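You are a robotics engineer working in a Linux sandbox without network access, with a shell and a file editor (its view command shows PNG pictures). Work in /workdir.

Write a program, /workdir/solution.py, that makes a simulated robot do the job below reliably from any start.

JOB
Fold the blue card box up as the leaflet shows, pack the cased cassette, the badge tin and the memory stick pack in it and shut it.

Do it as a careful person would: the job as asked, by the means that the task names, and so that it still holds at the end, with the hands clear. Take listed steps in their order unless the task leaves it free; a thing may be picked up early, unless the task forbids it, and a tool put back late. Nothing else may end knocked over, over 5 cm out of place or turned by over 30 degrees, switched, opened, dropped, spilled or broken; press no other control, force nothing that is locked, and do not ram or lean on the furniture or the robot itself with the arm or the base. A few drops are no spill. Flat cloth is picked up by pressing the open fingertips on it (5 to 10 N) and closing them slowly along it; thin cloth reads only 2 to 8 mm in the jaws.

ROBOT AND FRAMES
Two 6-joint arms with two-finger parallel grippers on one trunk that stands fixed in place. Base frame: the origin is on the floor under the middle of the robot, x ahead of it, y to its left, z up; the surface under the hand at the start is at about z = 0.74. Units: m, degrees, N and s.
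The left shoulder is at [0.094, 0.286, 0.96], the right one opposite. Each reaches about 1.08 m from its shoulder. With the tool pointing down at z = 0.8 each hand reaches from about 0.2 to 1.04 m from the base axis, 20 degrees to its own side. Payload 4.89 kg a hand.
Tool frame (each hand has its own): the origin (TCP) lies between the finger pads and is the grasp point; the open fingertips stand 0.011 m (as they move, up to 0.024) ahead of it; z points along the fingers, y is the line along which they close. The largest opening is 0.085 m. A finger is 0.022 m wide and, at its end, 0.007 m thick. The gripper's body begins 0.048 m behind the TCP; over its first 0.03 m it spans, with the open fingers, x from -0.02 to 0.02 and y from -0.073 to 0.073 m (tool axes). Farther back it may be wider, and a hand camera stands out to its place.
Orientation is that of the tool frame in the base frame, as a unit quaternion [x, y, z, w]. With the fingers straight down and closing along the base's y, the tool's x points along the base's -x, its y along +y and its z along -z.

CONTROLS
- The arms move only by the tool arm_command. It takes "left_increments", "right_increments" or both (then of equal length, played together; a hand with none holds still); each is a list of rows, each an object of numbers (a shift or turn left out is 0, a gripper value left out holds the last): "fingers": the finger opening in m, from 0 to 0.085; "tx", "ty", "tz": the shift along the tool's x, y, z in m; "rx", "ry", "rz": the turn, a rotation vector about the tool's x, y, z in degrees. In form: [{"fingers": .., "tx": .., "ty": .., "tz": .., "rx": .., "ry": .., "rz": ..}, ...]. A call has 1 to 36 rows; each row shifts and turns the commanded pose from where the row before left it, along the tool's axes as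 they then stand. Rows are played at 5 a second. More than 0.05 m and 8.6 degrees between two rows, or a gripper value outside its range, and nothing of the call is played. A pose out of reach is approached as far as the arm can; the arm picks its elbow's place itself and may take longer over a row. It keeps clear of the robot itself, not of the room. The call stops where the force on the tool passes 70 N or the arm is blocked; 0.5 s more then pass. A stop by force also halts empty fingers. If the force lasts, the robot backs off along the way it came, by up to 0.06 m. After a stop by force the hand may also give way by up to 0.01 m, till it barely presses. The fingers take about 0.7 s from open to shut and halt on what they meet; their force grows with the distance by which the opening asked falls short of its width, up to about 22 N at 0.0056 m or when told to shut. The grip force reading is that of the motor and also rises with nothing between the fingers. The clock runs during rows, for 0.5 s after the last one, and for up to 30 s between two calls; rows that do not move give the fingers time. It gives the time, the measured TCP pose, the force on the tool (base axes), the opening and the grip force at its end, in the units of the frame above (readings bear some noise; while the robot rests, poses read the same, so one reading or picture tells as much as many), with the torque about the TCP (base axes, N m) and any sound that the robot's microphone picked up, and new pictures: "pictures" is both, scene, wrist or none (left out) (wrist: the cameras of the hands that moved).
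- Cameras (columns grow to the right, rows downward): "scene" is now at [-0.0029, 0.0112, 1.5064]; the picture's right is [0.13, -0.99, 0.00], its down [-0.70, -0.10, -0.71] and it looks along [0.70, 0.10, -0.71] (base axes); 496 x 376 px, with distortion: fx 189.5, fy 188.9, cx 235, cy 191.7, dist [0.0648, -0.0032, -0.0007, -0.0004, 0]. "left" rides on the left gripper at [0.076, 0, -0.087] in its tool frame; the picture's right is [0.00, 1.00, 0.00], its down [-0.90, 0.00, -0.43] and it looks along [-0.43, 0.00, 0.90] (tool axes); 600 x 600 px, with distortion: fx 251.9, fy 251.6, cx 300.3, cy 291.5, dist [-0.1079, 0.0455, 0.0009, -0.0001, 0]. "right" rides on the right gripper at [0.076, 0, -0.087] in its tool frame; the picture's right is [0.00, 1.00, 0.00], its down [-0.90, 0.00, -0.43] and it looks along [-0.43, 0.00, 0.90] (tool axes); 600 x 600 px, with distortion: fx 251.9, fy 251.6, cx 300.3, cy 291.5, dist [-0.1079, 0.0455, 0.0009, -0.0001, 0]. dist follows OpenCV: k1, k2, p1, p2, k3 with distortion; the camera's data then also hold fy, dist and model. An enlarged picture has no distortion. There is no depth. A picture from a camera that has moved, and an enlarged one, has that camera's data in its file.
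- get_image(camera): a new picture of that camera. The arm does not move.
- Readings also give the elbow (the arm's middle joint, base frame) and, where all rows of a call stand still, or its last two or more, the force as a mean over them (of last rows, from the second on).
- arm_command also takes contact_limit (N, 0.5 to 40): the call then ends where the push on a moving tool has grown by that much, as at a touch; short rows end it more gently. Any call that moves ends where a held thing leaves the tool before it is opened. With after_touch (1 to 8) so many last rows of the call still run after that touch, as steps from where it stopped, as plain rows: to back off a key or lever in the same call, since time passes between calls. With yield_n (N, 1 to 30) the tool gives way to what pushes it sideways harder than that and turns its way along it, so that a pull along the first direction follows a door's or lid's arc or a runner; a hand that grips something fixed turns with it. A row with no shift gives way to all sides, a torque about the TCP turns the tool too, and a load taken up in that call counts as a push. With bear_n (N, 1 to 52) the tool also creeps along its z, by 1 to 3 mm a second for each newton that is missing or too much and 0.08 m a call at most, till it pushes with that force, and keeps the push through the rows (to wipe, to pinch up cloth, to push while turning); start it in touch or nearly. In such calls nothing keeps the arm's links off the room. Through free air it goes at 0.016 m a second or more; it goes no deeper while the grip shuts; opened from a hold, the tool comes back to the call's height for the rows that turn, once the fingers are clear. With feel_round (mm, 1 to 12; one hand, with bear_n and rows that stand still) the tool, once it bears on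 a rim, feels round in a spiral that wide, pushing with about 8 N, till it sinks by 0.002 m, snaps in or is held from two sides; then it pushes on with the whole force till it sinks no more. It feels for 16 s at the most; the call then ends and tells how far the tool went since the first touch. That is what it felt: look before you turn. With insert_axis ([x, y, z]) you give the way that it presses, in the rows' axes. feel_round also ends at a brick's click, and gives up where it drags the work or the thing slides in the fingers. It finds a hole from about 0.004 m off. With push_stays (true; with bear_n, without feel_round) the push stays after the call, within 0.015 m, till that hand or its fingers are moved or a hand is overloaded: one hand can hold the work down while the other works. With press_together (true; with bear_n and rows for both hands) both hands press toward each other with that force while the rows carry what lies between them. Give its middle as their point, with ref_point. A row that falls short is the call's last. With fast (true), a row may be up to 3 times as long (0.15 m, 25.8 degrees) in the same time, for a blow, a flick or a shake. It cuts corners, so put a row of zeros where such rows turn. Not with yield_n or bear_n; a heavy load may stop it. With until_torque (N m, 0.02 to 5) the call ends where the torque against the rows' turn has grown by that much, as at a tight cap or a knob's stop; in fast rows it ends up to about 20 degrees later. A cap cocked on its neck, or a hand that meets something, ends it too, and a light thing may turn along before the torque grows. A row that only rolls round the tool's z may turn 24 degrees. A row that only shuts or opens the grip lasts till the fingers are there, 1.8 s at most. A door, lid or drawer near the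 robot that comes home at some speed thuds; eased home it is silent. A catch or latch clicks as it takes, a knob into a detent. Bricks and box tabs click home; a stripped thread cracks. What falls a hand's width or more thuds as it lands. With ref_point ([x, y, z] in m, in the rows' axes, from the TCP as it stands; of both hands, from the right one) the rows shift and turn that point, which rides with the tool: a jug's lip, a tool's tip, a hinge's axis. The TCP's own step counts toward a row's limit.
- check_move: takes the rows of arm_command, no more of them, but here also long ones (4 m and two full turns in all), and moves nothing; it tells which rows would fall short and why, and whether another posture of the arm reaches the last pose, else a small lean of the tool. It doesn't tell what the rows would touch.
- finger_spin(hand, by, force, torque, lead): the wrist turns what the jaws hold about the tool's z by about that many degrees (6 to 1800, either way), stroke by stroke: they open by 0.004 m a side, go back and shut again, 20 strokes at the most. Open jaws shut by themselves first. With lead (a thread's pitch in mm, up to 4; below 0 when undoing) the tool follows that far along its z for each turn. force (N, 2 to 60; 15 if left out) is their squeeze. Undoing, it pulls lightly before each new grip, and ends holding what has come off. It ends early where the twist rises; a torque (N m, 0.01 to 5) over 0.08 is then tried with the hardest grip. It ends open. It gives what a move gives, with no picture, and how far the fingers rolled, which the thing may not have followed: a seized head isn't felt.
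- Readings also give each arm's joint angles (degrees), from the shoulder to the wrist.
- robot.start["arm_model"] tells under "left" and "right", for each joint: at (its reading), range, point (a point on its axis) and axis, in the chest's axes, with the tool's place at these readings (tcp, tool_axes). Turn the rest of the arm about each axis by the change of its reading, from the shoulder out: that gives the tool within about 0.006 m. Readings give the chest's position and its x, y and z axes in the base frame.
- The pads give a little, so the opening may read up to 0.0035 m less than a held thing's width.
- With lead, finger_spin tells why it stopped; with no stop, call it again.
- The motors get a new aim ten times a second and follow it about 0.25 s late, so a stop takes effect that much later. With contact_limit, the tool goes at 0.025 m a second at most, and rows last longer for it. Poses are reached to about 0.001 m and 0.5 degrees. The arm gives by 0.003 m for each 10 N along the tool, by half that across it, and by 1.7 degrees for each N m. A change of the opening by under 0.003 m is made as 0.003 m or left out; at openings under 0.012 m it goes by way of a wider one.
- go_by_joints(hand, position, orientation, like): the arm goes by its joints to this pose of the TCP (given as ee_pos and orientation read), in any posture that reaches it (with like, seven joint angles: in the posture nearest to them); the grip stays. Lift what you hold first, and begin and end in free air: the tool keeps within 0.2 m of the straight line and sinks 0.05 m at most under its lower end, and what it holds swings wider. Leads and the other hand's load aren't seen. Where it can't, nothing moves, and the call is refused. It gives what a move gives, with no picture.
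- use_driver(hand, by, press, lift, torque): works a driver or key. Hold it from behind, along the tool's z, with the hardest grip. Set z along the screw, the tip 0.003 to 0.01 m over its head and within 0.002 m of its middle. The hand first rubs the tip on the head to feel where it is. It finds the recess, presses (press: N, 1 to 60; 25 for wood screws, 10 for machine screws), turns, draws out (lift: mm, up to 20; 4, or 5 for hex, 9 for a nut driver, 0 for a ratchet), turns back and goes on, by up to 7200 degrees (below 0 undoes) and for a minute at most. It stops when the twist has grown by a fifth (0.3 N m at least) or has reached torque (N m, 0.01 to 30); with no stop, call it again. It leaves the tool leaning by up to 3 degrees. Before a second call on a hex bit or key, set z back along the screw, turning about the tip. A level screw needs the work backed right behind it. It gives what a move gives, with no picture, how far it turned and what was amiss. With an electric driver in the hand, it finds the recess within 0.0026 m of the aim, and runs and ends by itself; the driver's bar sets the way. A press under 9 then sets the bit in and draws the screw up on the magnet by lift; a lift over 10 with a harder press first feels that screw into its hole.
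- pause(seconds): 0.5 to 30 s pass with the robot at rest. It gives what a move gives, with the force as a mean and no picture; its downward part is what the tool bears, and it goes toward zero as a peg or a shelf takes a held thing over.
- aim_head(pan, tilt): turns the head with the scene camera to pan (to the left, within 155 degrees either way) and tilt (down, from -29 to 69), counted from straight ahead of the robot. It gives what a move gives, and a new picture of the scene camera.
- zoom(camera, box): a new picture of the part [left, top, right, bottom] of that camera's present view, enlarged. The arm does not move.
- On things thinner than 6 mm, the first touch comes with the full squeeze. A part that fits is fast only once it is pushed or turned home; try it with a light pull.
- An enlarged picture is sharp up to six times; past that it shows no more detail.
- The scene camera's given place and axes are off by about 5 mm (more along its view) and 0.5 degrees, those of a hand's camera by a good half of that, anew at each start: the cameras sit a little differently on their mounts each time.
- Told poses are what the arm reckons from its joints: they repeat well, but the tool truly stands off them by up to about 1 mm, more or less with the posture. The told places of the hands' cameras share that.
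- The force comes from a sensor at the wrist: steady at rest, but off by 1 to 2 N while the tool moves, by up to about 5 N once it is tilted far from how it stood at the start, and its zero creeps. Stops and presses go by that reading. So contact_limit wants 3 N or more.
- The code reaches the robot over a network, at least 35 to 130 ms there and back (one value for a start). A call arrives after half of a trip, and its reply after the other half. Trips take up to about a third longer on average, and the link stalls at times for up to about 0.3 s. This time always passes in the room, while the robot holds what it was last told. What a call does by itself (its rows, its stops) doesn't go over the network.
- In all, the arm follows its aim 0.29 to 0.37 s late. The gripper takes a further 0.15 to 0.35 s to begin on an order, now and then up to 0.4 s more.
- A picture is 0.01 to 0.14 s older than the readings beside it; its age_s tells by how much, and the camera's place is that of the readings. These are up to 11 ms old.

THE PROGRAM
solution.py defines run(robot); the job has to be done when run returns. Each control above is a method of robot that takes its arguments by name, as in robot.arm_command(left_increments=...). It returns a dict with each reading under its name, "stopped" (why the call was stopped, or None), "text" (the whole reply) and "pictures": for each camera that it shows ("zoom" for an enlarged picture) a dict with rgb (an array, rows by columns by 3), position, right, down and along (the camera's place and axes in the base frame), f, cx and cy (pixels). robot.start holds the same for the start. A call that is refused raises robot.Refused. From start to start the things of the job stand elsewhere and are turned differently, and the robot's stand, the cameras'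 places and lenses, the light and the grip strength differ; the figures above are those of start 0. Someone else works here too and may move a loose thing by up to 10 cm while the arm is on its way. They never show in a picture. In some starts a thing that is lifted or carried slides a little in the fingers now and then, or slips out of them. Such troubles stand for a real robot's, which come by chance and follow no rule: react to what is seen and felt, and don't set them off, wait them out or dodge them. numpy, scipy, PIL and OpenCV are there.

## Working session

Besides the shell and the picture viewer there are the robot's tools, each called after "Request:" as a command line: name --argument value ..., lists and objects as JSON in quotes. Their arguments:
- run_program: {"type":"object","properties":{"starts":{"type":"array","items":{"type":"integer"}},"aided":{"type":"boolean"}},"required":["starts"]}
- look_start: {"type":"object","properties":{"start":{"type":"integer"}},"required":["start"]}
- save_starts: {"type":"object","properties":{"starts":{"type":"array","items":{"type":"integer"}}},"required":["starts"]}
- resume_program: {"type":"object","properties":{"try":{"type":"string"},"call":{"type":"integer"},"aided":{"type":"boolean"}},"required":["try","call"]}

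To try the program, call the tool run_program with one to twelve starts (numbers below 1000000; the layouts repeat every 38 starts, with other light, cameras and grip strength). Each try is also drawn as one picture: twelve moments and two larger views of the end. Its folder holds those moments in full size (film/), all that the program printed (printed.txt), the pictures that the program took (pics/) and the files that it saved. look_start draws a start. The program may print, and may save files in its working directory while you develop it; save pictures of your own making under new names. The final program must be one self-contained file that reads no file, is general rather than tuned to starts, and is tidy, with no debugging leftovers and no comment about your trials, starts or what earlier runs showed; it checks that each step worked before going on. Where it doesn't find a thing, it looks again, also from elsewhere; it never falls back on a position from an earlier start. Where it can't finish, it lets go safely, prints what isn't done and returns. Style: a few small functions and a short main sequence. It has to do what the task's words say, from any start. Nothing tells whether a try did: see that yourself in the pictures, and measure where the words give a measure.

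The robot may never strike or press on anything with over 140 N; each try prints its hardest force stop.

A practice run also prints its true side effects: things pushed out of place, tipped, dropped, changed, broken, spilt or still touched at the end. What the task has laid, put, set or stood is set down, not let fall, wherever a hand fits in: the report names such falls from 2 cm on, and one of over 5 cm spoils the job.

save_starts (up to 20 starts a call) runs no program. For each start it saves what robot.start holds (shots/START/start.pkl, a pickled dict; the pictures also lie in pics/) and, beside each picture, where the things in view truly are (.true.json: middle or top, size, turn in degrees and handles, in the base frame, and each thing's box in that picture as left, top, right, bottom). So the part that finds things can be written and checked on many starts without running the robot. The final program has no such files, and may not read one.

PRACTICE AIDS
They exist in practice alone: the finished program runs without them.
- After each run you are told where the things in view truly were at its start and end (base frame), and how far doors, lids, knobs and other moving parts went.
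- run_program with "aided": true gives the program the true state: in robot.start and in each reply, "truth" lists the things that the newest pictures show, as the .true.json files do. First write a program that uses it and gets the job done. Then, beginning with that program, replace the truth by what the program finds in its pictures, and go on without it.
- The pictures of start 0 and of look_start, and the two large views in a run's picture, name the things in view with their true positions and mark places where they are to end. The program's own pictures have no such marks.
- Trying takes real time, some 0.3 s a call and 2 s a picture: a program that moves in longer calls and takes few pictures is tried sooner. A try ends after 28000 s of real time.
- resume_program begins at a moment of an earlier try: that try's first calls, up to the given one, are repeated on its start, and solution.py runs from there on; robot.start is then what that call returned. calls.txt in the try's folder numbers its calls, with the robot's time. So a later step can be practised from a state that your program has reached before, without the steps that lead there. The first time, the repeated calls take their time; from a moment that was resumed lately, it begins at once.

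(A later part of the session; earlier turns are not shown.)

View /workdir/pics/m.png

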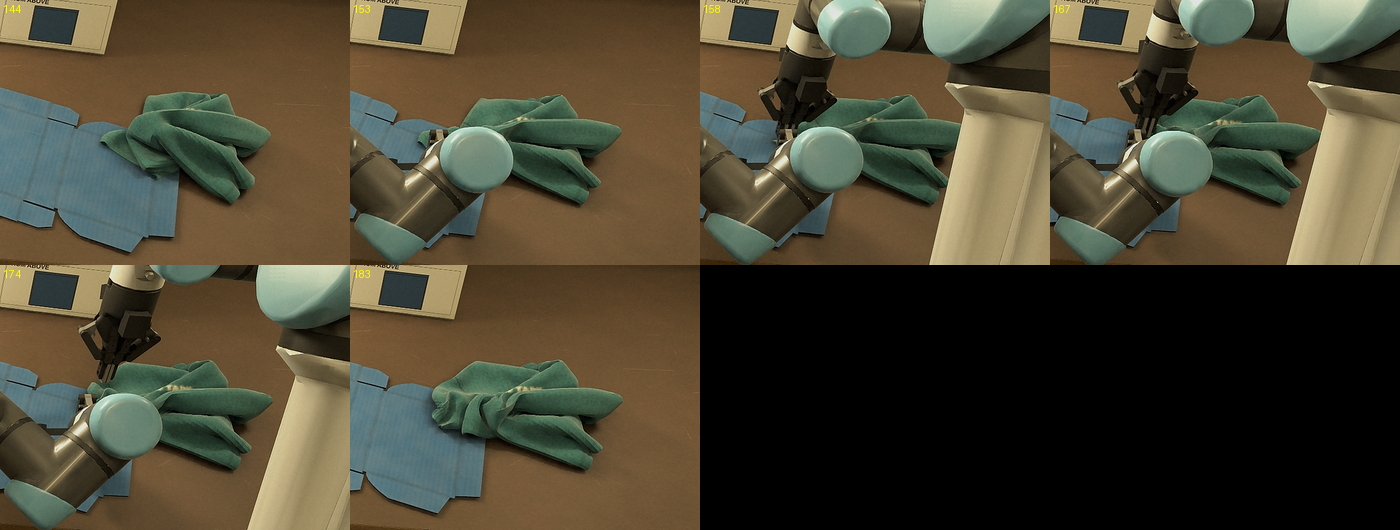

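```bash
cd /workdir; ls; wc -l src/*.py; cat src/a_core.py src/b_model.py
```

```text
__pycache__
dev
pics
runs
shots
solution.py
src
src_bak_ctx
start0
summ.py
  217 src/a_core.py
   96 src/b_model.py
  235 src/c_vision.py
  177 src/d_bench.py
   92 src/e_things.py
  156 src/f_start.py
  131 src/g_fold.py
  125 src/h_front.py
  146 src/i_lid.py
   51 src/j_pack.py
   31 src/z_main.py
 1457 total
"""Fold the blue card box, pack the cassette, the badge tin and the memory stick pack, and shut it.

Lengths are in mm and angles in degrees. The box's frame has its origin on the table under the
middle of the base, with u to the right and v toward the lid. Card springs back, so every crease
is bent past its goal, held there, and then measured with the scene camera.
"""
import re
from collections import namedtuple

import cv2
import numpy as np
from scipy.optimize import least_squares
from scipy.spatial.transform import Rotation

X, Y, Z = np.eye(3)
LEFT, RIGHT = -1, 1
NAME = {LEFT: 'left', RIGHT: 'right'}
CARD = 3.0                       # thickness of the card
WIDE = 85                        # the jaws' largest opening
FINGER = 10.3                    # half the width of a finger
STIFFNESS = 3.3                  # N for each mm that a pressing hand is overdriven, at the most

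Pose = namedtuple('Pose', 'position rotation opening', defaults=(None, None, None))


class Trouble(Exception):
    """A step cannot be finished."""


# ------------------------------------------------------------------ geometry

def cos(angle):
    return np.cos(np.radians(angle))


def sin(angle):
    return np.sin(np.radians(angle))


def unit(vector):
    return vector / np.linalg.norm(vector, axis=-1, keepdims=True)


def turn(axis, angle):
    return Rotation.from_rotvec(np.multiply(axis, angle), degrees=True).as_matrix()


def nearest(angle, reference, period=360):
    return reference + (angle - reference + period / 2) % period - period / 2


def attitude(spin=0, lean=0, toward=0):
    """Fingers down, the hand's back leaning toward an azimuth (0: +u, 90: +v).

    At spin 0 the jaws close along u and the camera is on the -v side; at +90 it is on the +u side.
    """
    return turn(turn(Z, toward) @ Y, lean) @ turn(Z, spin + 90) @ np.diag([-1.0, 1, -1])


def finger_reach(opening):
    """How far the fingertips stand ahead of the tool point at this opening."""
    return np.sqrt(57.15 ** 2 - (opening / 2 - 5.5) ** 2) - 32.6


class Frame:
    """A level frame on the table."""

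    def __init__(self, origin, yaw):
        self.origin, self.yaw, self.axes = np.array(origin, float), yaw, turn(Z, yaw)

    def point(self, u, v, z=0):
        return self.origin + self.axes @ [u, v, z]

    def local(self, point):
        return (point - self.origin) @ self.axes

    def tip(self, u, v, z, held, opening=0, shaped=None):
        """The pose that puts the fingertips (as they stand at the opening `shaped`) at u, v, z."""
        rotation = self.axes @ held
        reach = finger_reach(opening if shaped is None else shaped)
        return Pose(self.point(u, v, z) - rotation[:, 2] * reach, rotation, opening)


def raised(pose, height):
    return pose._replace(position=pose.position + Z * height)


def abreast(pose, start, end):
    """The pose on the line from start to end that is nearest to this one."""
    way = end.position - start.position
    share = (pose.position - start.position) @ way / (way @ way + 1e-9)
    swing = Rotation.from_matrix(end.rotation @ start.rotation.T).as_rotvec(degrees=True)
    return Pose(start.position + share * way, turn(swing, np.clip(share, -1, 1)) @ start.rotation)


# ------------------------------------------------------------------ arms

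class Arms:
    """Drives the hands through absolute poses and keeps the robot's last reply."""

    def __init__(self, robot):
        self.robot, self.reply, self.heard = robot, robot.start, ''
        self.take_stock()

    def take_stock(self):
        self.aim = {hand: self.pose(hand) for hand in NAME}

    def pose(self, hand):
        return Pose(1000 * np.array(self.reply[NAME[hand] + '_ee_pos']),
                    Rotation.from_quat(self.reply[NAME[hand] + '_orientation']).as_matrix())

    def force(self, hand):
        return np.array(self.reply[NAME[hand] + '_wrist_force'])

    def opening(self, hand):
        return 1000 * self.reply[NAME[hand] + '_width']

    def fingertip(self, hand):
        position, rotation, _ = self.pose(hand)
        return position + rotation[:, 2] * finger_reach(self.opening(hand))

    def note(self, reply):
        self.reply = reply
        self.heard += ''.join(line for line in reply['text'].splitlines() if line.startswith('heard'))

    def wait(self, seconds):
        self.note(self.robot.pause(seconds=seconds))

    def grip(self, hand, opening):
        self.move({hand: [Pose(opening=opening)] * 3})

    def push(self, hand, pose, way, force):
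        """From the free pose where the hand is, on to `pose` and along `way` until it pushes with this force."""
        zero, depth = self.force(hand), 0
        for _ in range(6):
            missing = force + (self.force(hand) - zero) @ way
            if missing < 0.07 * force:
                break
            depth = min(depth + min(missing, 38) / STIFFNESS, 26)
            self.move({hand: pose._replace(position=pose.position + way * depth)}, step=3)
        return missing < 0.3 * force

    def press(self, hand, pose, force):
        """Come down on what lies under `pose` and bear on it."""
        self.move({hand: raised(pose, 9)})
        if not self.push(hand, pose, -Z, force):
            raise Trouble('nothing was felt under the %s hand' % NAME[hand])

    def lift(self, hand, height, step=15):
        """Raise the fingertips to a height in the base frame."""
        rise = height - self.aim[hand].position[2] - self.aim[hand].rotation[2, 2] * finger_reach(self.opening(hand))
        if rise > 1:
            self.move({hand: raised(self.aim[hand], rise)._replace(opening=None)}, step=step)

    def rows(self, paths, step, twist):
        """Split the hands' waypoints into rows of equal number that are short enough."""
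        rows, at = {hand: [] for hand in paths}, dict(self.aim)
        for i in range(max(map(len, paths.values()))):
            legs = {}
            for hand, path in paths.items():
                goal = path[i] if i < len(path) else Pose()
                shift = 0 * Z if goal.position is None else goal.position - at[hand].position
                swing = 0 * Z if goal.rotation is None else Rotation.from_matrix(
                    goal.rotation @ at[hand].rotation.T).as_rotvec(degrees=True)
                legs[hand] = shift, swing, goal.opening
            count = int(np.ceil(max(max(np.linalg.norm(shift) / step, np.linalg.norm(swing) / twist, 0.5)
                                    for shift, swing, _ in legs.values()) - 1e-6))
            for hand, (shift, swing, opening) in legs.items():
                rows[hand] += [Pose(at[hand].position + shift * k, turn(swing, k) @ at[hand].rotation, opening)
                               for k in np.arange(1, count + 1) / count]
                at[hand] = rows[hand][-1]
        return rows

    def increments(self, hand, poses):
        result, at = [], self.aim[hand]
        for pose in poses:
            shift = (pose.position - at.position) @ at.rotation / 1000
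            swing = Rotation.from_matrix(at.rotation.T @ pose.rotation).as_rotvec(degrees=True)
            result.append(dict(zip(('tx', 'ty', 'tz', 'rx', 'ry', 'rz'), map(float, [*shift, *swing]))))
            if pose.opening is not None:
                result[-1]['fingers'] = float(np.clip(pose.opening, 0, WIDE)) / 1000
            at = pose
        return result

    def move(self, paths, step=40, twist=8, limit=None, carrying=False):
        """Move through the waypoints. Gives 'touch' at the force limit, 'lost' if the load goes, else None."""
        paths = {hand: [path] if isinstance(path, Pose) else list(path) for hand, path in paths.items()}
        rows, restarts = self.rows(paths, step, twist), 0
        options = {'contact_limit': limit} if limit else {}
        while any(rows.values()):
            now = {hand: poses[:36] for hand, poses in rows.items()}
            self.note(self.robot.arm_command(pictures='none', **options, **{
                NAME[hand] + '_increments': self.increments(hand, poses) for hand, poses in now.items()}))
            stop, aim = self.reply['stopped'], self.aim
            if not stop:
                for hand, poses in now.items():
                    aim[hand], rows[hand] = poses[-1], rows[hand][36:]
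                    if (NAME[hand] + ' hand out of reach' in self.reply['text']
                            and np.linalg.norm(self.pose(hand).position - poses[-1].position) > 4):
                        aim[hand] = self.pose(hand)
                continue
            done = int(re.search(r'row (\d+)|$', stop)[1] or 1) - 1
            self.take_stock()
            if "row's line" in stop:
                for hand, poses in now.items():
                    self.aim[hand] = abreast(self.aim[hand], ([aim[hand]] + poses)[done], poses[done])
                return 'touch'
            if 'held thing left' not in stop:
                raise Trouble('an arm was stopped: ' + stop)
            if carrying:
                return 'lost'
            # Card that slides out from between open jaws also ends a call: go on from there.
            restarts += 1
            if restarts > 40:
                raise Trouble('an arm keeps being stopped: ' + stop)
            rows = self.rows({hand: rows[hand][done:] if hand in rows else [aim[hand]] for hand in NAME}, 40, 8)
        return None


# ------------------------------------------------------------------ the blank, as the leaflet draws it

def both_ways(half):
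    """A panel that is symmetric about v, from its right half; its first edge is its hinge."""
    return [(-half[0][0], half[0][1])] + half + [(-u, v) for u, v in half[:0:-1]]


def blank_panels():
    """For each panel its parent and its flat outline, which begins with the hinge."""
    panels = {
        'base': (None, both_ways([(96.5, -76.5), (96.5, 76.5)])),
        'front wall': ('base', both_ways([(98.7, -76.5), (98.7, -122)])),
        'wall top': ('front wall', both_ways([(94.5, -122), (94.5, -128.3)])),
        'inner wall': ('wall top', both_ways([(94.5, -128.3), (91.5, -172.5)])),
        'back wall': ('base', both_ways([(97.5, 76.5), (97.5, 122.3)])),
        'lid': ('back wall', both_ways([(93.3, 122.3), (93.3, 265.5)])),
        'flap': ('lid', both_ways([(87.7, 265.5), (77, 303.3)]))}
    for s, name in NAME.items():
        for part, parent, outline in (
                ('side', 'base', [(96.5, -73.5), (96.5, 73.5), (142, 73.5), (142, -73.5)]),
                ('front ear', name + ' side',
                 [(100.5, -73.5), (140.7, -73.5), (140.7, -112), (130.5, -132.5), (100.5, -132.5)]),
                ('back ear', name + ' side',
                 [(100.5, 73.5), (140.7, 73.5), (140.7, 105), (130.5, 125.5), (100.5, 125.5)]),
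                ('wing', 'lid', [(93.3, 128), (93.3, 259), (130.3, 245), (130.3, 169), (125, 158),
                                 (117, 144), (108, 135), (100, 130)])):
            panels[f'{name} {part}'] = parent, [(s * u, v) for u, v in outline]
    return {name: (parent, np.array([(u, v, CARD / 2) for u, v in outline]))
            for name, (parent, outline) in panels.items()}


def outward(outline):
    """The outward normals of a convex outline's edges."""
    normals = unit(np.cross(np.roll(outline, -1, 0) - outline, Z))
    return normals * np.sign(normals[0] @ (outline[0] - outline.mean(0)))


def within(name, points):
    return (points @ NORMALS[name].T < (PANELS[name][1] * NORMALS[name]).sum(1)).all(1)


def border_samples():
    """Points along every panel's border: panel, place, outward normal, and whether it is a cut edge."""
    samples = [(name, a + (b - a) * t, normal) for name, (_, outline) in PANELS.items()
               for a, b, normal in zip(outline, np.roll(outline, -1, 0), NORMALS[name])
               for t in np.linspace(0, 1, int(np.linalg.norm(b - a) / 5) + 2)[1:-1]]
    names, points, normals = map(np.array, zip(*samples))
    cut = ~np.any([within(name, points + normals) for name in PANELS], 0)
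    return names, points + 0.7 * normals * ~cut[:, None], normals, cut


PANELS = blank_panels()
NORMALS = {name: outward(outline) for name, (_, outline) in PANELS.items()}
OWNER, BORDER, BORDER_NORMAL, IS_CUT = border_samples()
MIDDLE = 65                      # v of the flat blank's middle
RIM = 47.5                       # height of the folded walls


def placements(box):
    """Each panel's rotation and shift, for a box given by x, y, z, yaw and its crease angles.

    'base' is the tray's tilt about the back crease; like 'back wall' it counts from the table.
    """
    def hinged(parent, pivot, rotation):
        return parent[0] @ rotation, parent[1] + parent[0] @ (pivot - rotation @ pivot)

    level = turn(Z, box['yaw']), np.array([box['x'], box['y'], box['z']])
    placed = {'base': hinged(level, PANELS['back wall'][1][0], turn(X, -box['base']))}
    for name, (parent, outline) in PANELS.items():
        if parent:
            placed[name] = hinged(level if name == 'back wall' else placed[parent], outline[0],
                                  turn(np.cross(Z, NORMALS[name][0]), box[name]))
    return placed


def carried_by(name):
    """A panel and those that swing with it."""
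    return [name] + [other for child, (parent, _) in PANELS.items()
                     if parent == name and child != 'back wall' for other in carried_by(child)]


def panel_corners(box):
    return [PANELS[name][1] @ rotation.T + shift for name, (rotation, shift) in placements(box).items()]


def first_hit(placed, eye, points):
    """How far before each point the line of sight from the eye meets card (-inf: nowhere)."""
    before = np.full(len(points), -np.inf)
    for name, (rotation, shift) in placed.items():
        start, rays = (eye - shift) @ rotation, unit(points - eye) @ rotation
        length = (CARD / 2 + np.sign(start[2] - CARD / 2) * CARD / 2 - start[2]) / (rays[:, 2] + 1e-12)
        hit = within(name, start + rays * length[:, None])
        before[hit] = np.maximum(before, np.linalg.norm(points - eye, axis=1) - length)[hit]
    return before
```

```bash
cd /workdir; cat src/f_start.py src/z_main.py
```

```text
# ------------------------------------------------------------------ bringing the blank before the robot

SIDES_BACK = 135                 # the base's middle behind the table's edge while sides and ears are folded


def survey(bench):
    """find the blank and the table"""
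    bench.stand_off()
    bench.aim_head(5, 50)
    bench.search_box(350, range(0, 360, 3))
    bench.look()
    over = bench.square(bench.box['x'], bench.box['y'])
    bench.arms.move({LEFT: over.tip(0, 0, HOVER, attitude(-90))})
    bench.arms.move({LEFT: over.tip(0, 0, 40, attitude(-90))})
    if not bench.arms.move({LEFT: over.tip(0, 0, -40, attitude(-90))}, step=2, limit=4):
        raise Trouble('the table was not felt')
    bench.box['z'] = bench.arms.fingertip(LEFT)[2] - CARD
    bench.calibrate()
    bench.stand_off()
    bench.find_edge()
    ys = bench.clutter()[:, 1]
    bench.right_limit = ys[ys < bench.frame.point(0, MIDDLE)[1] - 100].max(initial=-600)


def working_y(bench):
    return max(-115, bench.right_limit + 190)


def turning_room(bench):
    """The y about which the blank's middle can turn to lie square, and how far left it then sweeps."""
    outline = np.vstack([outline for _, outline in PANELS.values()]) - MIDDLE * Y
    ys = np.array([outline @ turn(Z, yaw)[1] for yaw in np.linspace(bench.box['yaw'], -90, 20)])
    pivot = max(working_y(bench), bench.right_limit + 10 - ys.min())
    return pivot, pivot + ys.max()


def make_room(bench):
    """move the things to pack out of the way"""
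    for _ in range(8):
        bench.look()
        swept = max(turning_room(bench)[1], np.vstack(panel_corners(bench.box))[:, 1].max()) + 15
        moved = False
        for later, name in zip((2, 1, 0), STANCES):
            thing = bench.locate(name)
            line = max(swept, working_y(bench) + (300 if thing.size[2] > 40 else 205))
            half = (thing.size[0] * abs(sin(thing.yaw)) + thing.size[1] * abs(cos(thing.yaw))) / 2
            if thing.place[1] - half < line:
                bench.stand_off()
                least = max(swept, working_y(bench) + 205) + 45
                spot = free_spot(bench, bench.clutter(), max(least, line + 45), least + 90 * later)
                put_aside(bench, bench.seen_from_above(name, thing.place) or bench.locate(name), spot)
                moved = True
        if not moved:
            return
    raise Trouble('the things to pack could not be moved out of the way')


def drag(bench, shift, swing):
    """One stroke with fingertips pressed on the blank. They slip on it, so they go farther than it does."""
    frame, arms = bench.frame, bench.arms
    middle, left = frame.point(0, MIDDLE), np.sign(sin(frame.yaw + swing / 2))
    spots = {LEFT: frame.point(50 * left, -35), RIGHT: frame.point(-45 * left, 165)} if swing else {LEFT: frame.origin}

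    def pose(hand, share, z):
        place = middle + share * shift / 0.85 + turn(Z, share * swing / 0.75) @ (spots[hand] - middle)
        return Frame(place, -90).tip(0, 0, z, attitude(90 * hand, 12, 90 - 90 * hand), 40)

    arms.move({hand: [pose(hand, 0, 120), pose(hand, 0, 14)] for hand in spots})
    arms.move({hand: pose(hand, 0, -1) for hand in spots}, step=4)
    shares = np.linspace(0, 1, int(np.linalg.norm(shift) / 20 + abs(swing) / 7) + 2)[1:]
    arms.move({hand: [pose(hand, share, -1) for share in shares] for hand in spots})
    bench.box['yaw'] += swing
    bench.box['x'], bench.box['y'], _ = middle + shift - bench.frame.axes @ Y * MIDDLE


def find_dragged(bench):
    bench.step_aside()
    bench.search_box(60, bench.box['yaw'] + np.arange(-24, 25, 2))
    bench.look()


def cloth_on_blank(bench):
    """Points of the blank, 2 mm apart, on which the shirt lies."""
    view = bench.close_up(panel_corners(bench.box), 25)
    xs, ys = (bench.frame.origin[:2] + np.arange(-330, 330, 2)[:, None]).T
    teal = cv2.morphologyEx(np.uint8(view.top_view(view.teal(), xs, ys, bench.box['z']) > 0.5),
                            cv2.MORPH_OPEN, np.ones((2, 2)))
    points = np.array([bench.spot(xs[i], ys[j]) for i, j in np.argwhere(teal)]).reshape(-1, 3)
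    return points[np.any([within(name, bench.frame.local(points)) for name in PANELS], 0)]


def pull_cloth(bench, place):
    """Pinch the cloth at a place and draw it along the table, straight away from the left hand."""
    arms, (x, y, _) = bench.arms, place - bench.arms.fingertip(LEFT)
    line, held = Frame(place, np.degrees(np.arctan2(y, x))), attitude(90, 5, 0)
    arms.move({RIGHT: [line.tip(0, 0, z, held, 70, 0) for z in (HOVER, 55)]})
    zero = arms.force(RIGHT)
    arms.move({RIGHT: line.tip(0, 0, 1, held, 70, 0)}, step=5)
    arms.grip(RIGHT, 0)
    light = arms.aim[LEFT]
    arms.push(LEFT, light, -Z, 40)
    for u in range(10, 121, 10):
        arms.move({RIGHT: line.tip(u, 0, 11, held)}, step=2)
        if arms.opening(RIGHT) < 1 or np.linalg.norm(arms.force(RIGHT) - zero) > 42:
            break
    arms.grip(RIGHT, 50)
    arms.lift(RIGHT, bench.box['z'] + HOVER)
    arms.move({LEFT: light}, step=4)
    arms.move({RIGHT: bench.square(300, 0).tip(500, 0, 300, attitude(0), WIDE)})


def free_blank(bench):
    """draw the blank out from under the shirt beside it"""
    arms = bench.arms
    bench.look()
    bench.stand_off()
    covered = cloth_on_blank(bench)
    if len(covered) < 8:
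        return
    home = covered[:, 1].max()
    hold = bench.square(*bench.frame.point(0, -20)[:2]).tip(0, 0, CARD + FINGER * sin(20), attitude(-90, 20, 180), WIDE)
    arms.move({LEFT: raised(hold, 90)})
    arms.press(LEFT, hold, 14)
    for _ in range(9):
        shift, before = home + 65 - covered[:, 1].max(), len(covered)
        if shift > 15:
            arms.move({LEFT: Pose(arms.aim[LEFT].position + Y * shift)}, step=8)
            bench.box['y'] += shift
        else:
            pull_cloth(bench, covered.mean(0))
        bench.search_box(60, bench.box['yaw'] + np.arange(-16, 17, 1))
        covered = cloth_on_blank(bench)
        if len(covered) < 8:
            arms.move({LEFT: raised(arms.aim[LEFT], 12)}, step=4)
            return
    raise Trouble('the blank does not come out from under the shirt')


def bring_blank(bench):
    """lay the blank square before the robot"""
    bench.look()
    for _ in range(40):
        swing = -90 - bench.box['yaw']
        shift = (bench.spot(bench.edge + SIDES_BACK + MIDDLE, turning_room(bench)[0])
                 - bench.frame.point(0, MIDDLE))
        distance = np.linalg.norm(shift)
        if distance < 20 and abs(swing) < 8:
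            return bench.calibrate()
        if distance > 45 or abs(swing) < 8:
            drag(bench, shift * min(1, 110 / distance), 0)
        else:
            drag(bench, shift, np.clip(swing, -30, 30))
        find_dragged(bench)
    raise Trouble('the blank does not follow the fingers')


# ------------------------------------------------------------------ the job

STEPS = (survey, make_room, bring_blank, fold_sides, fold_ears, crease_inner_wall, fold_front,
         fold_back, fold_lid_flaps, pack_things, shut_lid)


def let_go(bench):
    """Set down what the left hand may hold, loosen both grips and take the hands away."""
    arms = bench.arms
    arms.take_stock()
    if arms.opening(LEFT) > 10 and arms.reply['left_gripper_force'] > 10:
        arms.move({LEFT: raised(arms.aim[LEFT], bench.box['z'] - arms.fingertip(LEFT)[2])}, step=2, limit=4)
    for hand in NAME:
        arms.grip(hand, arms.opening(hand) + 12)
    bench.stand_off()


def run(robot):
    bench, to_do = Bench(robot), list(STEPS)
    try:
        while to_do:
            to_do[0](bench)
            print('Done: ' + to_do.pop(0).__doc__)
    except (Trouble, robot.Refused) as trouble:
        print('Stopped, because %s. Not done: %s.' % (trouble, '; '.join(step.__doc__ for step in to_do)))
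    try:
        let_go(bench)
    except (Trouble, robot.Refused) as trouble:
        print('The hands are not clear, because %s.' % trouble)
```

```bash
cd /workdir; cat src/c_vision.py src/d_bench.py
```

```text
# ------------------------------------------------------------------ pictures

BROWN = np.float32([0.26, -0.42])                # about the table's log red/green and log blue/green


class View:
    """A picture, its camera, and the correction for the way that camera sits on its mount.

    Its tint tells how much redder and how much bluer each pixel is than the brown table.
    """

    def __init__(self, picture, camera, mounts):
        self.picture, self.camera, self.mounts = picture, camera, mounts
        self.rgb = cv2.GaussianBlur(picture['rgb'].astype(np.float32), (0, 0), 0.7)
        self.axes = np.array([picture['right'], picture['down'], picture['along']])
        self.eye = 1000 * np.array(picture['position']) + mounts[camera][:3] @ self.axes
        red, green, blue = np.moveaxis(self.rgb + 6, -1, 0)
        self.tint = np.dstack([np.log(red / green), np.log(blue / green)])
        pixels = self.project(np.mgrid[520:950:6, -600:700:6, 740:741].reshape(3, 1, -1).T)
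        samples = sample(np.dstack([self.tint, red]), pixels)
        brown = (np.linalg.norm(samples[..., :2] - BROWN, axis=2) < 0.25) & (np.abs(samples[..., 2] - 145) < 105)
        if camera != 'scene':
            brown &= pixels[..., 1] < picture['cy']              # the gripper fills the lower half
        self.tint -= np.median(samples[brown, :2], 0) if brown.sum() > 30 else BROWN

    def project(self, points, mount=None):
        mount = self.mounts[self.camera] if mount is None else mount
        picture = self.picture
        seen = ((points - 1000 * np.array(picture['position'])) @ self.axes.T - mount[:3]) @ turn(mount[3:], 0.1)
        x, y = np.moveaxis(seen[..., :2] / np.maximum(seen[..., 2:], 1), -1, 0)
        if picture.get('dist') is not None:
            k1, k2, p1, p2, k3 = picture['dist']
            r = x * x + y * y
            gain = 1 + r * (k1 + r * (k2 + r * k3))
            x, y = (x * gain + 2 * p1 * x * y + p2 * (r + 2 * x * x),
                    y * gain + 2 * p2 * x * y + p1 * (r + 2 * y * y))
        return np.stack([picture['f'] * x + picture['cx'], picture.get('fy', picture['f']) * y + picture['cy']], -1)

    def top_view(self, image, xs, ys, z):
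        """An image of this view, resampled on a level grid (rows: x, columns: y)."""
        return sample(image, self.project(np.stack(np.broadcast_arrays(xs[:, None], ys, z), -1)))

    def blue(self):
        redder, bluer = np.moveaxis(self.tint, -1, 0)
        return ramp(bluer - redder, 0.55, 0.75) * ramp(bluer, 0.25, 0.35) * ramp(self.rgb[..., 0], 245, 225)

    def teal(self):
        redder, bluer = np.moveaxis(self.tint, -1, 0)
        return ramp(-redder, 0.35, 0.5) * ramp(bluer, 0.3, 0.2)

    def off_table(self):
        """The tint against the table close by, which changes with the light on it."""
        def blur(image):
            small = cv2.resize(image, None, fx=0.2, fy=0.2, interpolation=cv2.INTER_AREA)
            return cv2.resize(cv2.GaussianBlur(small, (0, 0), 5), image.shape[1::-1]).reshape(image.shape)

        table_tint = np.zeros(2, np.float32)
        for _ in range(2):
            table = np.float32(np.linalg.norm(self.tint - table_tint, axis=2) < 0.13)
            table = cv2.erode(table, np.ones((3, 3)))[..., None]
            table_tint = (blur(self.tint * table) + 0.03 * table_tint) / (blur(table) + 0.03)
        return np.moveaxis(self.tint - table_tint, -1, 0)


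def sample(image, pixels):
    pixels = np.clip(pixels, -10, 5000).astype(np.float32)
    return cv2.remap(image.astype(np.float32), pixels[..., 0], pixels[..., 1], cv2.INTER_LINEAR)


def ramp(value, low, high):
    return np.clip((value - low) / (high - low), 0, 1)


def match(view, evidence, solids, around, reach, yaws, cell):
    """Slide the silhouette of convex solids over the table; gives the best score, place and yaw.

    `evidence` has two layers: what should fill the silhouette, and what should not lie round it.
    """
    def shadow(solid):
        rays = around + solid - view.eye
        return ((view.eye + rays * ((around[2] - view.eye[2]) / rays[:, 2:]) - around) / cell)[:, 1::-1]

    shadows = {yaw: [shadow(solid @ turn(Z, yaw).T) for solid in solids] for yaw in yaws}
    border, span = int(np.ceil(8 / cell)), int(reach / cell)
    half = int(max(np.abs(points).max() for parts in shadows.values() for points in parts)) + border + 2
    steps = cell * np.arange(-half - span, half + span + 1)
    top = view.top_view(evidence, around[0] + steps, around[1] + steps, around[2])
    best = -np.inf, around, 0
    for yaw, parts in shadows.items():
        stamp = np.zeros((2 * half + 1, 2 * half + 1), np.uint8)
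        for points in parts:
            cv2.fillConvexPoly(stamp, cv2.convexHull(np.int32(16 * (points + half))), 1, shift=4)
        ring = cv2.dilate(stamp, cv2.getStructuringElement(cv2.MORPH_ELLIPSE, (2 * border + 1,) * 2)) - stamp
        kernel = np.dstack([stamp / stamp.sum(), -(ring / ring.sum())]).astype(np.float32)
        scores = cv2.matchTemplate(top, kernel, cv2.TM_CCORR)
        _, score, _, (column, row) = cv2.minMaxLoc(scores)
        if score > best[0]:
            best = score, around + cell * np.array([row - span, column - span, 0]), yaw
    return best


def border_points(placed, chosen, faces):
    """Where the chosen border samples lie, on the inner (+1) or the outer (-1) face of the card."""
    points = BORDER[chosen] + faces[:, None] * Z * CARD / 2
    for name, (rotation, shift) in placed.items():
        own = OWNER[chosen] == name
        points[own] = points[own] @ rotation.T + shift
    return points


def find_edges(view, box, reach):
    """Pair the model's visible blue borders with borders in the picture, up to `reach` pixels off.

    Gives the samples' indices, their faces, their normals in the picture, the pixels found and
    how far off these are (inf: none found).
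    """
    placed = placements(box)
    rotations = np.array([placed[name][0] for name in OWNER])
    out, up = np.einsum('nij,nj->ni', rotations, BORDER_NORMAL), rotations[:, :, 2]
    sight = unit(view.eye - border_points(placed, slice(None), np.zeros(len(OWNER))))
    facing = (sight * up).sum(1)
    points = border_points(placed, slice(None), np.sign(facing))
    pixels = view.project(points)
    along = unit(view.project(points + np.cross(out, up)) - pixels)
    normals = along[:, ::-1] * [1, -1]
    normals *= np.sign(((view.project(points + out) - pixels) * normals).sum(1))[:, None]
    shows_cut = IS_CUT & ((sight * out).sum(1) > 0.45)
    chosen = np.flatnonzero(
        (np.abs(facing) > 0.12) & (first_hit(placed, view.eye, points - out) < 2)
        & (shows_cut & (first_hit(placed, view.eye, points + 1.5 * out) < 1)
           | np.isinf(first_hit(placed, view.eye, points + 3.5 * out)))
        & (np.abs(pixels / view.rgb.shape[1::-1] - 0.5) < 0.49).all(1))
    if not len(chosen):
        return chosen, facing[chosen], normals[chosen], pixels[chosen], facing[chosen]
    pixels, normals, along = pixels[chosen], normals[chosen], along[chosen]
    offsets = np.arange(-reach - 1.5, reach + 1.6, 0.25)
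    line = pixels[:, None] + offsets[:, None] * normals[:, None]
    layers = np.dstack([view.rgb[..., 2] - view.rgb[..., 0], view.blue()])
    profile = np.mean([sample(layers, line + k * along[:, None]) for k in (-2, -1, 0, 1, 2)], 0)
    drop = (profile[:, 3:-9, 0] - profile[:, 9:-3, 0]) * (profile[:, :-12, 1] > 0.5) * (profile[:, 12:, 1] < 0.6)
    best = np.argmax(drop / (1 + (offsets[6:-6] / (2 * reach)) ** 2), 1)
    off = offsets[6:-6][best]
    found = (drop.max(1) > 6) & (np.abs(off) < reach)
    return chosen, np.sign(facing[chosen]), normals, pixels + off[:, None] * normals, np.where(found, off, np.inf)


def agreement(view, box, panels=PANELS):
    """Of these panels' borders that should show: how many do, and how many there are."""
    chosen, _, _, _, off = find_edges(view, box, 3)
    off = off[np.isin(OWNER[chosen], list(panels))]
    return np.exp(-(off / 1.5) ** 2).sum(), len(off)


def best_angle(view, box, name):
    """The angle of a crease at which the panels that it carries agree best with the picture."""
    def score(angle):
        shown, due = agreement(view, {**box, name: angle}, carried_by(name))
        return shown - 0.4 * due - abs(angle - box[name]) / 20

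    return max(np.arange(-15.0, 126, 1.5), key=score)


def fit(views, box, spread, reaches=(8, 4, 3, 3)):
    """Refine the box's values (and cameras' mounts) named in `spread`, which tells how far off each may be."""
    values = {**box, **views[0].mounts}
    prior = np.hstack([values[key] for key in spread])
    scale = np.hstack([np.broadcast_to(spread[key], np.shape(values[key])) for key in spread])
    ends = np.cumsum([np.size(values[key]) for key in spread])

    def unpack(vector):
        return {**values, **{key: part if len(part) > 1 else part[0]
                             for key, part in zip(spread, np.split(vector, ends))}}

    def misfit(vector):
        trial = unpack(vector)
        placed = placements(trial)
        return np.hstack([((view.project(border_points(placed, chosen, faces), trial[view.camera]) - pixels)
                           * normals).sum(1) for view, (chosen, faces, normals, pixels) in zip(views, pairs)]
                         + [(vector - prior) / scale])

    vector = prior
    for reach in reaches:
        pairs = [[part[np.isfinite(edges[-1])] for part in edges[:-1]]
                 for edges in (find_edges(view, values, reach) for view in views)]
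        vector = least_squares(misfit, vector, loss='cauchy', f_scale=reach / 4, x_scale=scale, max_nfev=8).x
        values = unpack(vector)
        views[0].mounts.update({camera: values[camera] for camera in views[0].mounts})
    return {key: values[key] for key in box}


# The things to pack, each with the ways it may lie: length, width (between the jaws) and height.
CASSETTE, TIN, PACK = 'cased cassette', 'badge tin', 'memory stick pack'
STANCES = {CASSETTE: [(109, 17, 70), (109, 70, 17)], TIN: [(51, 51, 18)], PACK: [(78, 34, 17), (78, 17, 34)]}
Thing = namedtuple('Thing', 'score name size place yaw')


def thing_evidence(view, name):
    """Where a thing's colours show: the cassette red, the tin grey, the pack yellow, and all white in glare."""
    redder, bluer = view.off_table()
    other = 1 - np.maximum(view.blue(), ramp(-redder, 0.4, 0.5))
    foreign = ramp(np.hypot(redder, bluer), 0.08, 0.16) * other
    pale = ramp(bluer, 0.06, 0.14) * other
    if name == CASSETTE:
        own = np.maximum(ramp(redder, 0.12, 0.28), pale * ramp(view.rgb[..., 0], 130, 170))
    elif name == TIN:
        own = pale * ramp(-redder, 0.04, 0.1)
    else:
        own = np.max([ramp(-redder, 0.04, 0.1) * ramp(-0.5 * redder - bluer, 0, 0.06),
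                      ramp(-redder - bluer, 0.15, 0.3), foreign * ramp(view.rgb[..., 1], 225, 240)], 0) * other
    return np.dstack([own, np.maximum(1.2 * own, 0.4 * foreign)])


def thing_solid(name, size):
    """What shows in a thing's colours: only the top of the tin, whose side mirrors the table."""
    length, width, height = size
    if name == TIN:
        return np.array([(length / 2 * cos(a), width / 2 * sin(a), height) for a in range(0, 360, 15)])
    return np.array([(u * length / 2, v * width / 2, z) for u in (-1, 1) for v in (-1, 1)
                     for z in (0, height)])


def find_thing(view, name, places, reach, fine):
    """The best match of a thing near each of these places, the best of them first."""
    evidence, found = thing_evidence(view, name), []
    for size in STANCES[name]:
        solids = [thing_solid(name, size)]
        for place in places:
            score, place, yaw = match(view, evidence, solids, place, reach, [0] if name == TIN else range(0, 180, 10), 3)
            for span in (6, 2, 1) if fine else ():
                yaws = [0] if name == TIN else yaw + np.arange(-span, span + 1)
                score, place, yaw = match(view, evidence, solids, place, 6 + span, yaws, 0.75)
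            found.append(Thing(score, name, size, place, nearest(yaw, -10, 180)))
    return sorted(found, key=lambda thing: -thing.score)


# ------------------------------------------------------------------ what is known, and looking

PLACE = {'x': 10, 'y': 10, 'yaw': 5}
HOVER = 140                      # fingertips' height for moving about and looking down


class Bench:
    """The robot, and what it has found out about the table, the box and the things to pack."""

    def __init__(self, robot):
        self.robot, self.arms = robot, Arms(robot)
        self.mounts = {'scene': np.zeros(6), 'left': np.zeros(6)}
        self.box = {'x': 650.0, 'y': -50.0, 'z': 740.0, 'yaw': -90.0, **dict.fromkeys(PANELS, 0.0)}
        self.scene = self.edge = self.right_limit = None
        self.last_seen = {}
        self.slack = {**PLACE, 'scene': (1, 1, 12, 1, 1, 1)}     # what a measurement may change, and how far

    @property
    def frame(self):
        return Frame([self.box['x'], self.box['y'], self.box['z']], self.box['yaw'])

    def spot(self, x, y):
        return np.array([x, y, self.box['z']])

    def square(self, x, y):
        """The frame of a box that stands at x, y, square to the table with its lid away from the robot."""
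        return Frame(self.spot(x, y), -90)

    def aim_head(self, pan, tilt):
        self.scene = View(self.robot.aim_head(pan=pan, tilt=tilt)['pictures']['scene'], 'scene', self.mounts)

    def close_up(self, points, margin):
        """An enlarged picture of the scene camera that holds these points."""
        size = np.array(self.scene.rgb.shape[1::-1])
        pixels = self.scene.project(np.vstack([np.vstack(points) + margin * way for way in (X, -X, Y, -Y)]))
        span = size * np.clip((np.ptp(pixels, axis=0) / size).max(), 0.125, 1)
        corner = np.clip((pixels.min(0) + pixels.max(0) - span) / 2, 0, size - span)
        reply = self.robot.zoom(camera='scene', box=[int(round(c)) for c in (*corner, *(corner + span))])
        return View(reply['pictures']['zoom'], 'scene', self.mounts)

    def overview(self):
        return self.close_up([self.spot(self.edge or 450, -450), self.spot(self.edge or 450, 650),
                              self.spot(1000, 0)], 30)

    def hand_view(self):
        return View(self.robot.get_image(camera='left')['pictures']['left'], 'left', self.mounts)

    def rise(self):
        for hand in NAME:
            self.arms.lift(hand, self.box['z'] + HOVER - 20, 25)

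    def stand_off(self):
        """Both hands back and to the sides, so that the whole table shows."""
        self.rise()
        self.arms.move({hand: self.square(300, 0).tip(500 * hand, 0, 300, attitude(0), WIDE) for hand in NAME})
        self.arms.take_stock()

    def step_aside(self):
        """Both hands up and either side of the box."""
        self.rise()
        ys = np.vstack(panel_corners(self.box))[:, 1]
        self.arms.move({hand: self.square(max(self.box['x'], 520), y).tip(130 * hand, 0, 170, attitude(90 * hand))
                        for hand, y in ((LEFT, ys.max()), (RIGHT, ys.min()))})
        self.arms.take_stock()

    def search_box(self, reach, yaws):
        """Find the box anew by its blue silhouette."""
        view = self.overview()
        solids = panel_corners({**self.box, 'x': 0, 'y': 0, 'z': 0, 'yaw': 0})
        place = self.frame.origin
        for span in (reach, 30):
            _, place, yaw = match(view, np.dstack([view.blue()] * 2), solids, place, span, yaws, 4)
        self.box.update(x=place[0], y=place[1], yaw=nearest(float(yaw), -150))

    def measure(self, creases, reaches):
        view = self.close_up(panel_corners(self.box), 25)
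        box = fit([view], self.box, self.slack, reaches)
        for name in creases:
            box[name] = best_angle(view, box, name)
        box = fit([view], box, {**self.slack, **dict.fromkeys(creases, 5)}, (4, 3, 3))
        shown, due = agreement(view, box)
        if shown > 0.45 * due:
            self.box = box
        return shown > 0.45 * due

    def look(self, *creases):
        """Measure where the box is, and these creases. If it does not show there, look for it again."""
        self.step_aside()
        if self.measure(creases, (12, 6, 4)):
            return
        for pan, tilt in ((5, 50), (-8, 44), (5, 50)):
            self.stand_off()
            self.aim_head(pan, tilt)
            self.search_box(350, range(0, 360, 3))
            if self.measure(creases, (16, 10, 6, 4)):
                return
        raise Trouble('the box is not to be seen in the shape that it should have')

    def calibrate(self):
        """Tie the cameras to the arms: the hand looks at the flat blank from three sides."""
        for _ in range(3):
            self.look()
            self.arms.move({RIGHT: self.square(450, -550).tip(0, 0, 200, attitude(90))})
            views, before = [self.close_up(panel_corners(self.box), 25)], dict(self.mounts)
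            for spin in (-90, 0, 90):
                self.arms.move({LEFT: self.square(self.box['x'], self.box['y']).tip(0, 0, 130, attitude(spin), WIDE)})
                views.append(self.hand_view())
            self.arms.move({LEFT: self.square(self.box['x'], self.box['y']).tip(-150, 0, 150, attitude(0))})
            box = fit(views, self.box, {**PLACE, 'scene': 5, 'left': 3}, (16, 10, 6, 4, 3, 3))
            if all(shown > 0.45 * due for shown, due in (agreement(view, box) for view in views)):
                self.box, self.slack = box, PLACE
                return
            self.mounts.update(before)
        raise Trouble('the cameras do not agree on where the blank lies')

    def find_edge(self):
        """The table's front edge: the upper of the two steps in colour that its face makes."""
        view = self.close_up([self.spot(x, self.box['y'] + y) for x in (350, 620) for y in (-330, 330)], 0)
        xs, ys = np.arange(350.0, 620), self.box['y'] + np.arange(-330.0, 330, 3)
        top = np.log(view.top_view(view.rgb, xs, ys, self.box['z']) + 6)
        steps = np.linalg.norm(np.median(top[4:] - top[:-4], 1), axis=1)
        peaks = [i for i in range(3, len(steps) - 3) if steps[i] == steps[i - 3:i + 4].max() > 0.4 * steps.max()]
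        if steps.max() < 0.15 or not peaks:
            raise Trouble("the table's edge is not to be seen")
        self.edge = xs[max(i for i in peaks if i < steps.argmax() + 25) + 2]

    def clutter(self, dark=0):
        """Points of the table, 5 mm apart, where something other than the blank shows, or where it is this dark."""
        view = self.overview()
        xs, ys = self.edge + np.arange(10.0, 440, 5), np.arange(-600.0, 750, 5)
        foreign = (np.hypot(*view.off_table()) > 0.14) & (cv2.dilate(view.blue(), np.ones((5, 5))) < 0.9)
        foreign, light = (view.top_view(image, xs, ys, self.box['z']) for image in (foreign, view.rgb[..., 0]))
        taken = np.uint8((foreign > 0.5) | (light < dark * np.median(light)))
        rows, columns = np.nonzero(cv2.morphologyEx(taken, cv2.MORPH_OPEN, np.ones((3, 3))))
        return np.column_stack([xs[rows], ys[columns]])

    def hover(self, place, height=HOVER):
        """The left hand over a place, or as near to that as it reaches, with its camera looking at it."""
        place = place - unit(place - shoulder(place)) * max(0, np.linalg.norm(place - shoulder(place)) - 850)
        self.arms.lift(LEFT, self.box['z'] + height - 20, 25)
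        self.arms.move({LEFT: Frame(place, -90).tip(0, 0, height, attitude(0), WIDE)})

    def seen_from_above(self, name, place, reach=30):
        self.hover(place)
        thing = find_thing(self.hand_view(), name, [place], reach, True)[0]
        if thing.score < (0.69 if thing.size[1] > 60 else 0.6):     # any broad red thing half fits a flat cassette
            return None
        self.last_seen[name] = thing.place
        return thing

    def locate(self, name):
        """Find a thing with the scene camera and confirm it with the hand's; the hand stays above it."""
        expected = self.last_seen.get(name, self.frame.origin)
        tiles = [self.spot(self.edge + x, y) for x in (60, 210, 360) for y in range(-300, 700, 150)]
        for _ in range(2):
            self.stand_off()
            found = find_thing(self.overview(), name, tiles, 85, False)
            found.sort(key=lambda thing: np.linalg.norm(thing.place - expected) / 2500 - thing.score)
            tried = []
            for guess in found:
                if len(tried) < 3 and guess.score > 0.2 and all(np.linalg.norm(guess.place - p) > 40 for p in tried):
                    tried.append(guess.place)
                    thing = self.seen_from_above(name, guess.place) or self.seen_from_above(name, guess.place, 110)
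                    if thing:
                        return thing
        for place in sorted(tiles, key=lambda place: np.linalg.norm(place - expected))[:12]:
            thing = self.seen_from_above(name, place, 85)
            if thing:
                return thing
        raise Trouble('the %s is not to be seen' % name)


def shoulder(place):
    """Where the left arm's first axis passes the height of a place."""
    return np.array([60, 420, place[2]])
```

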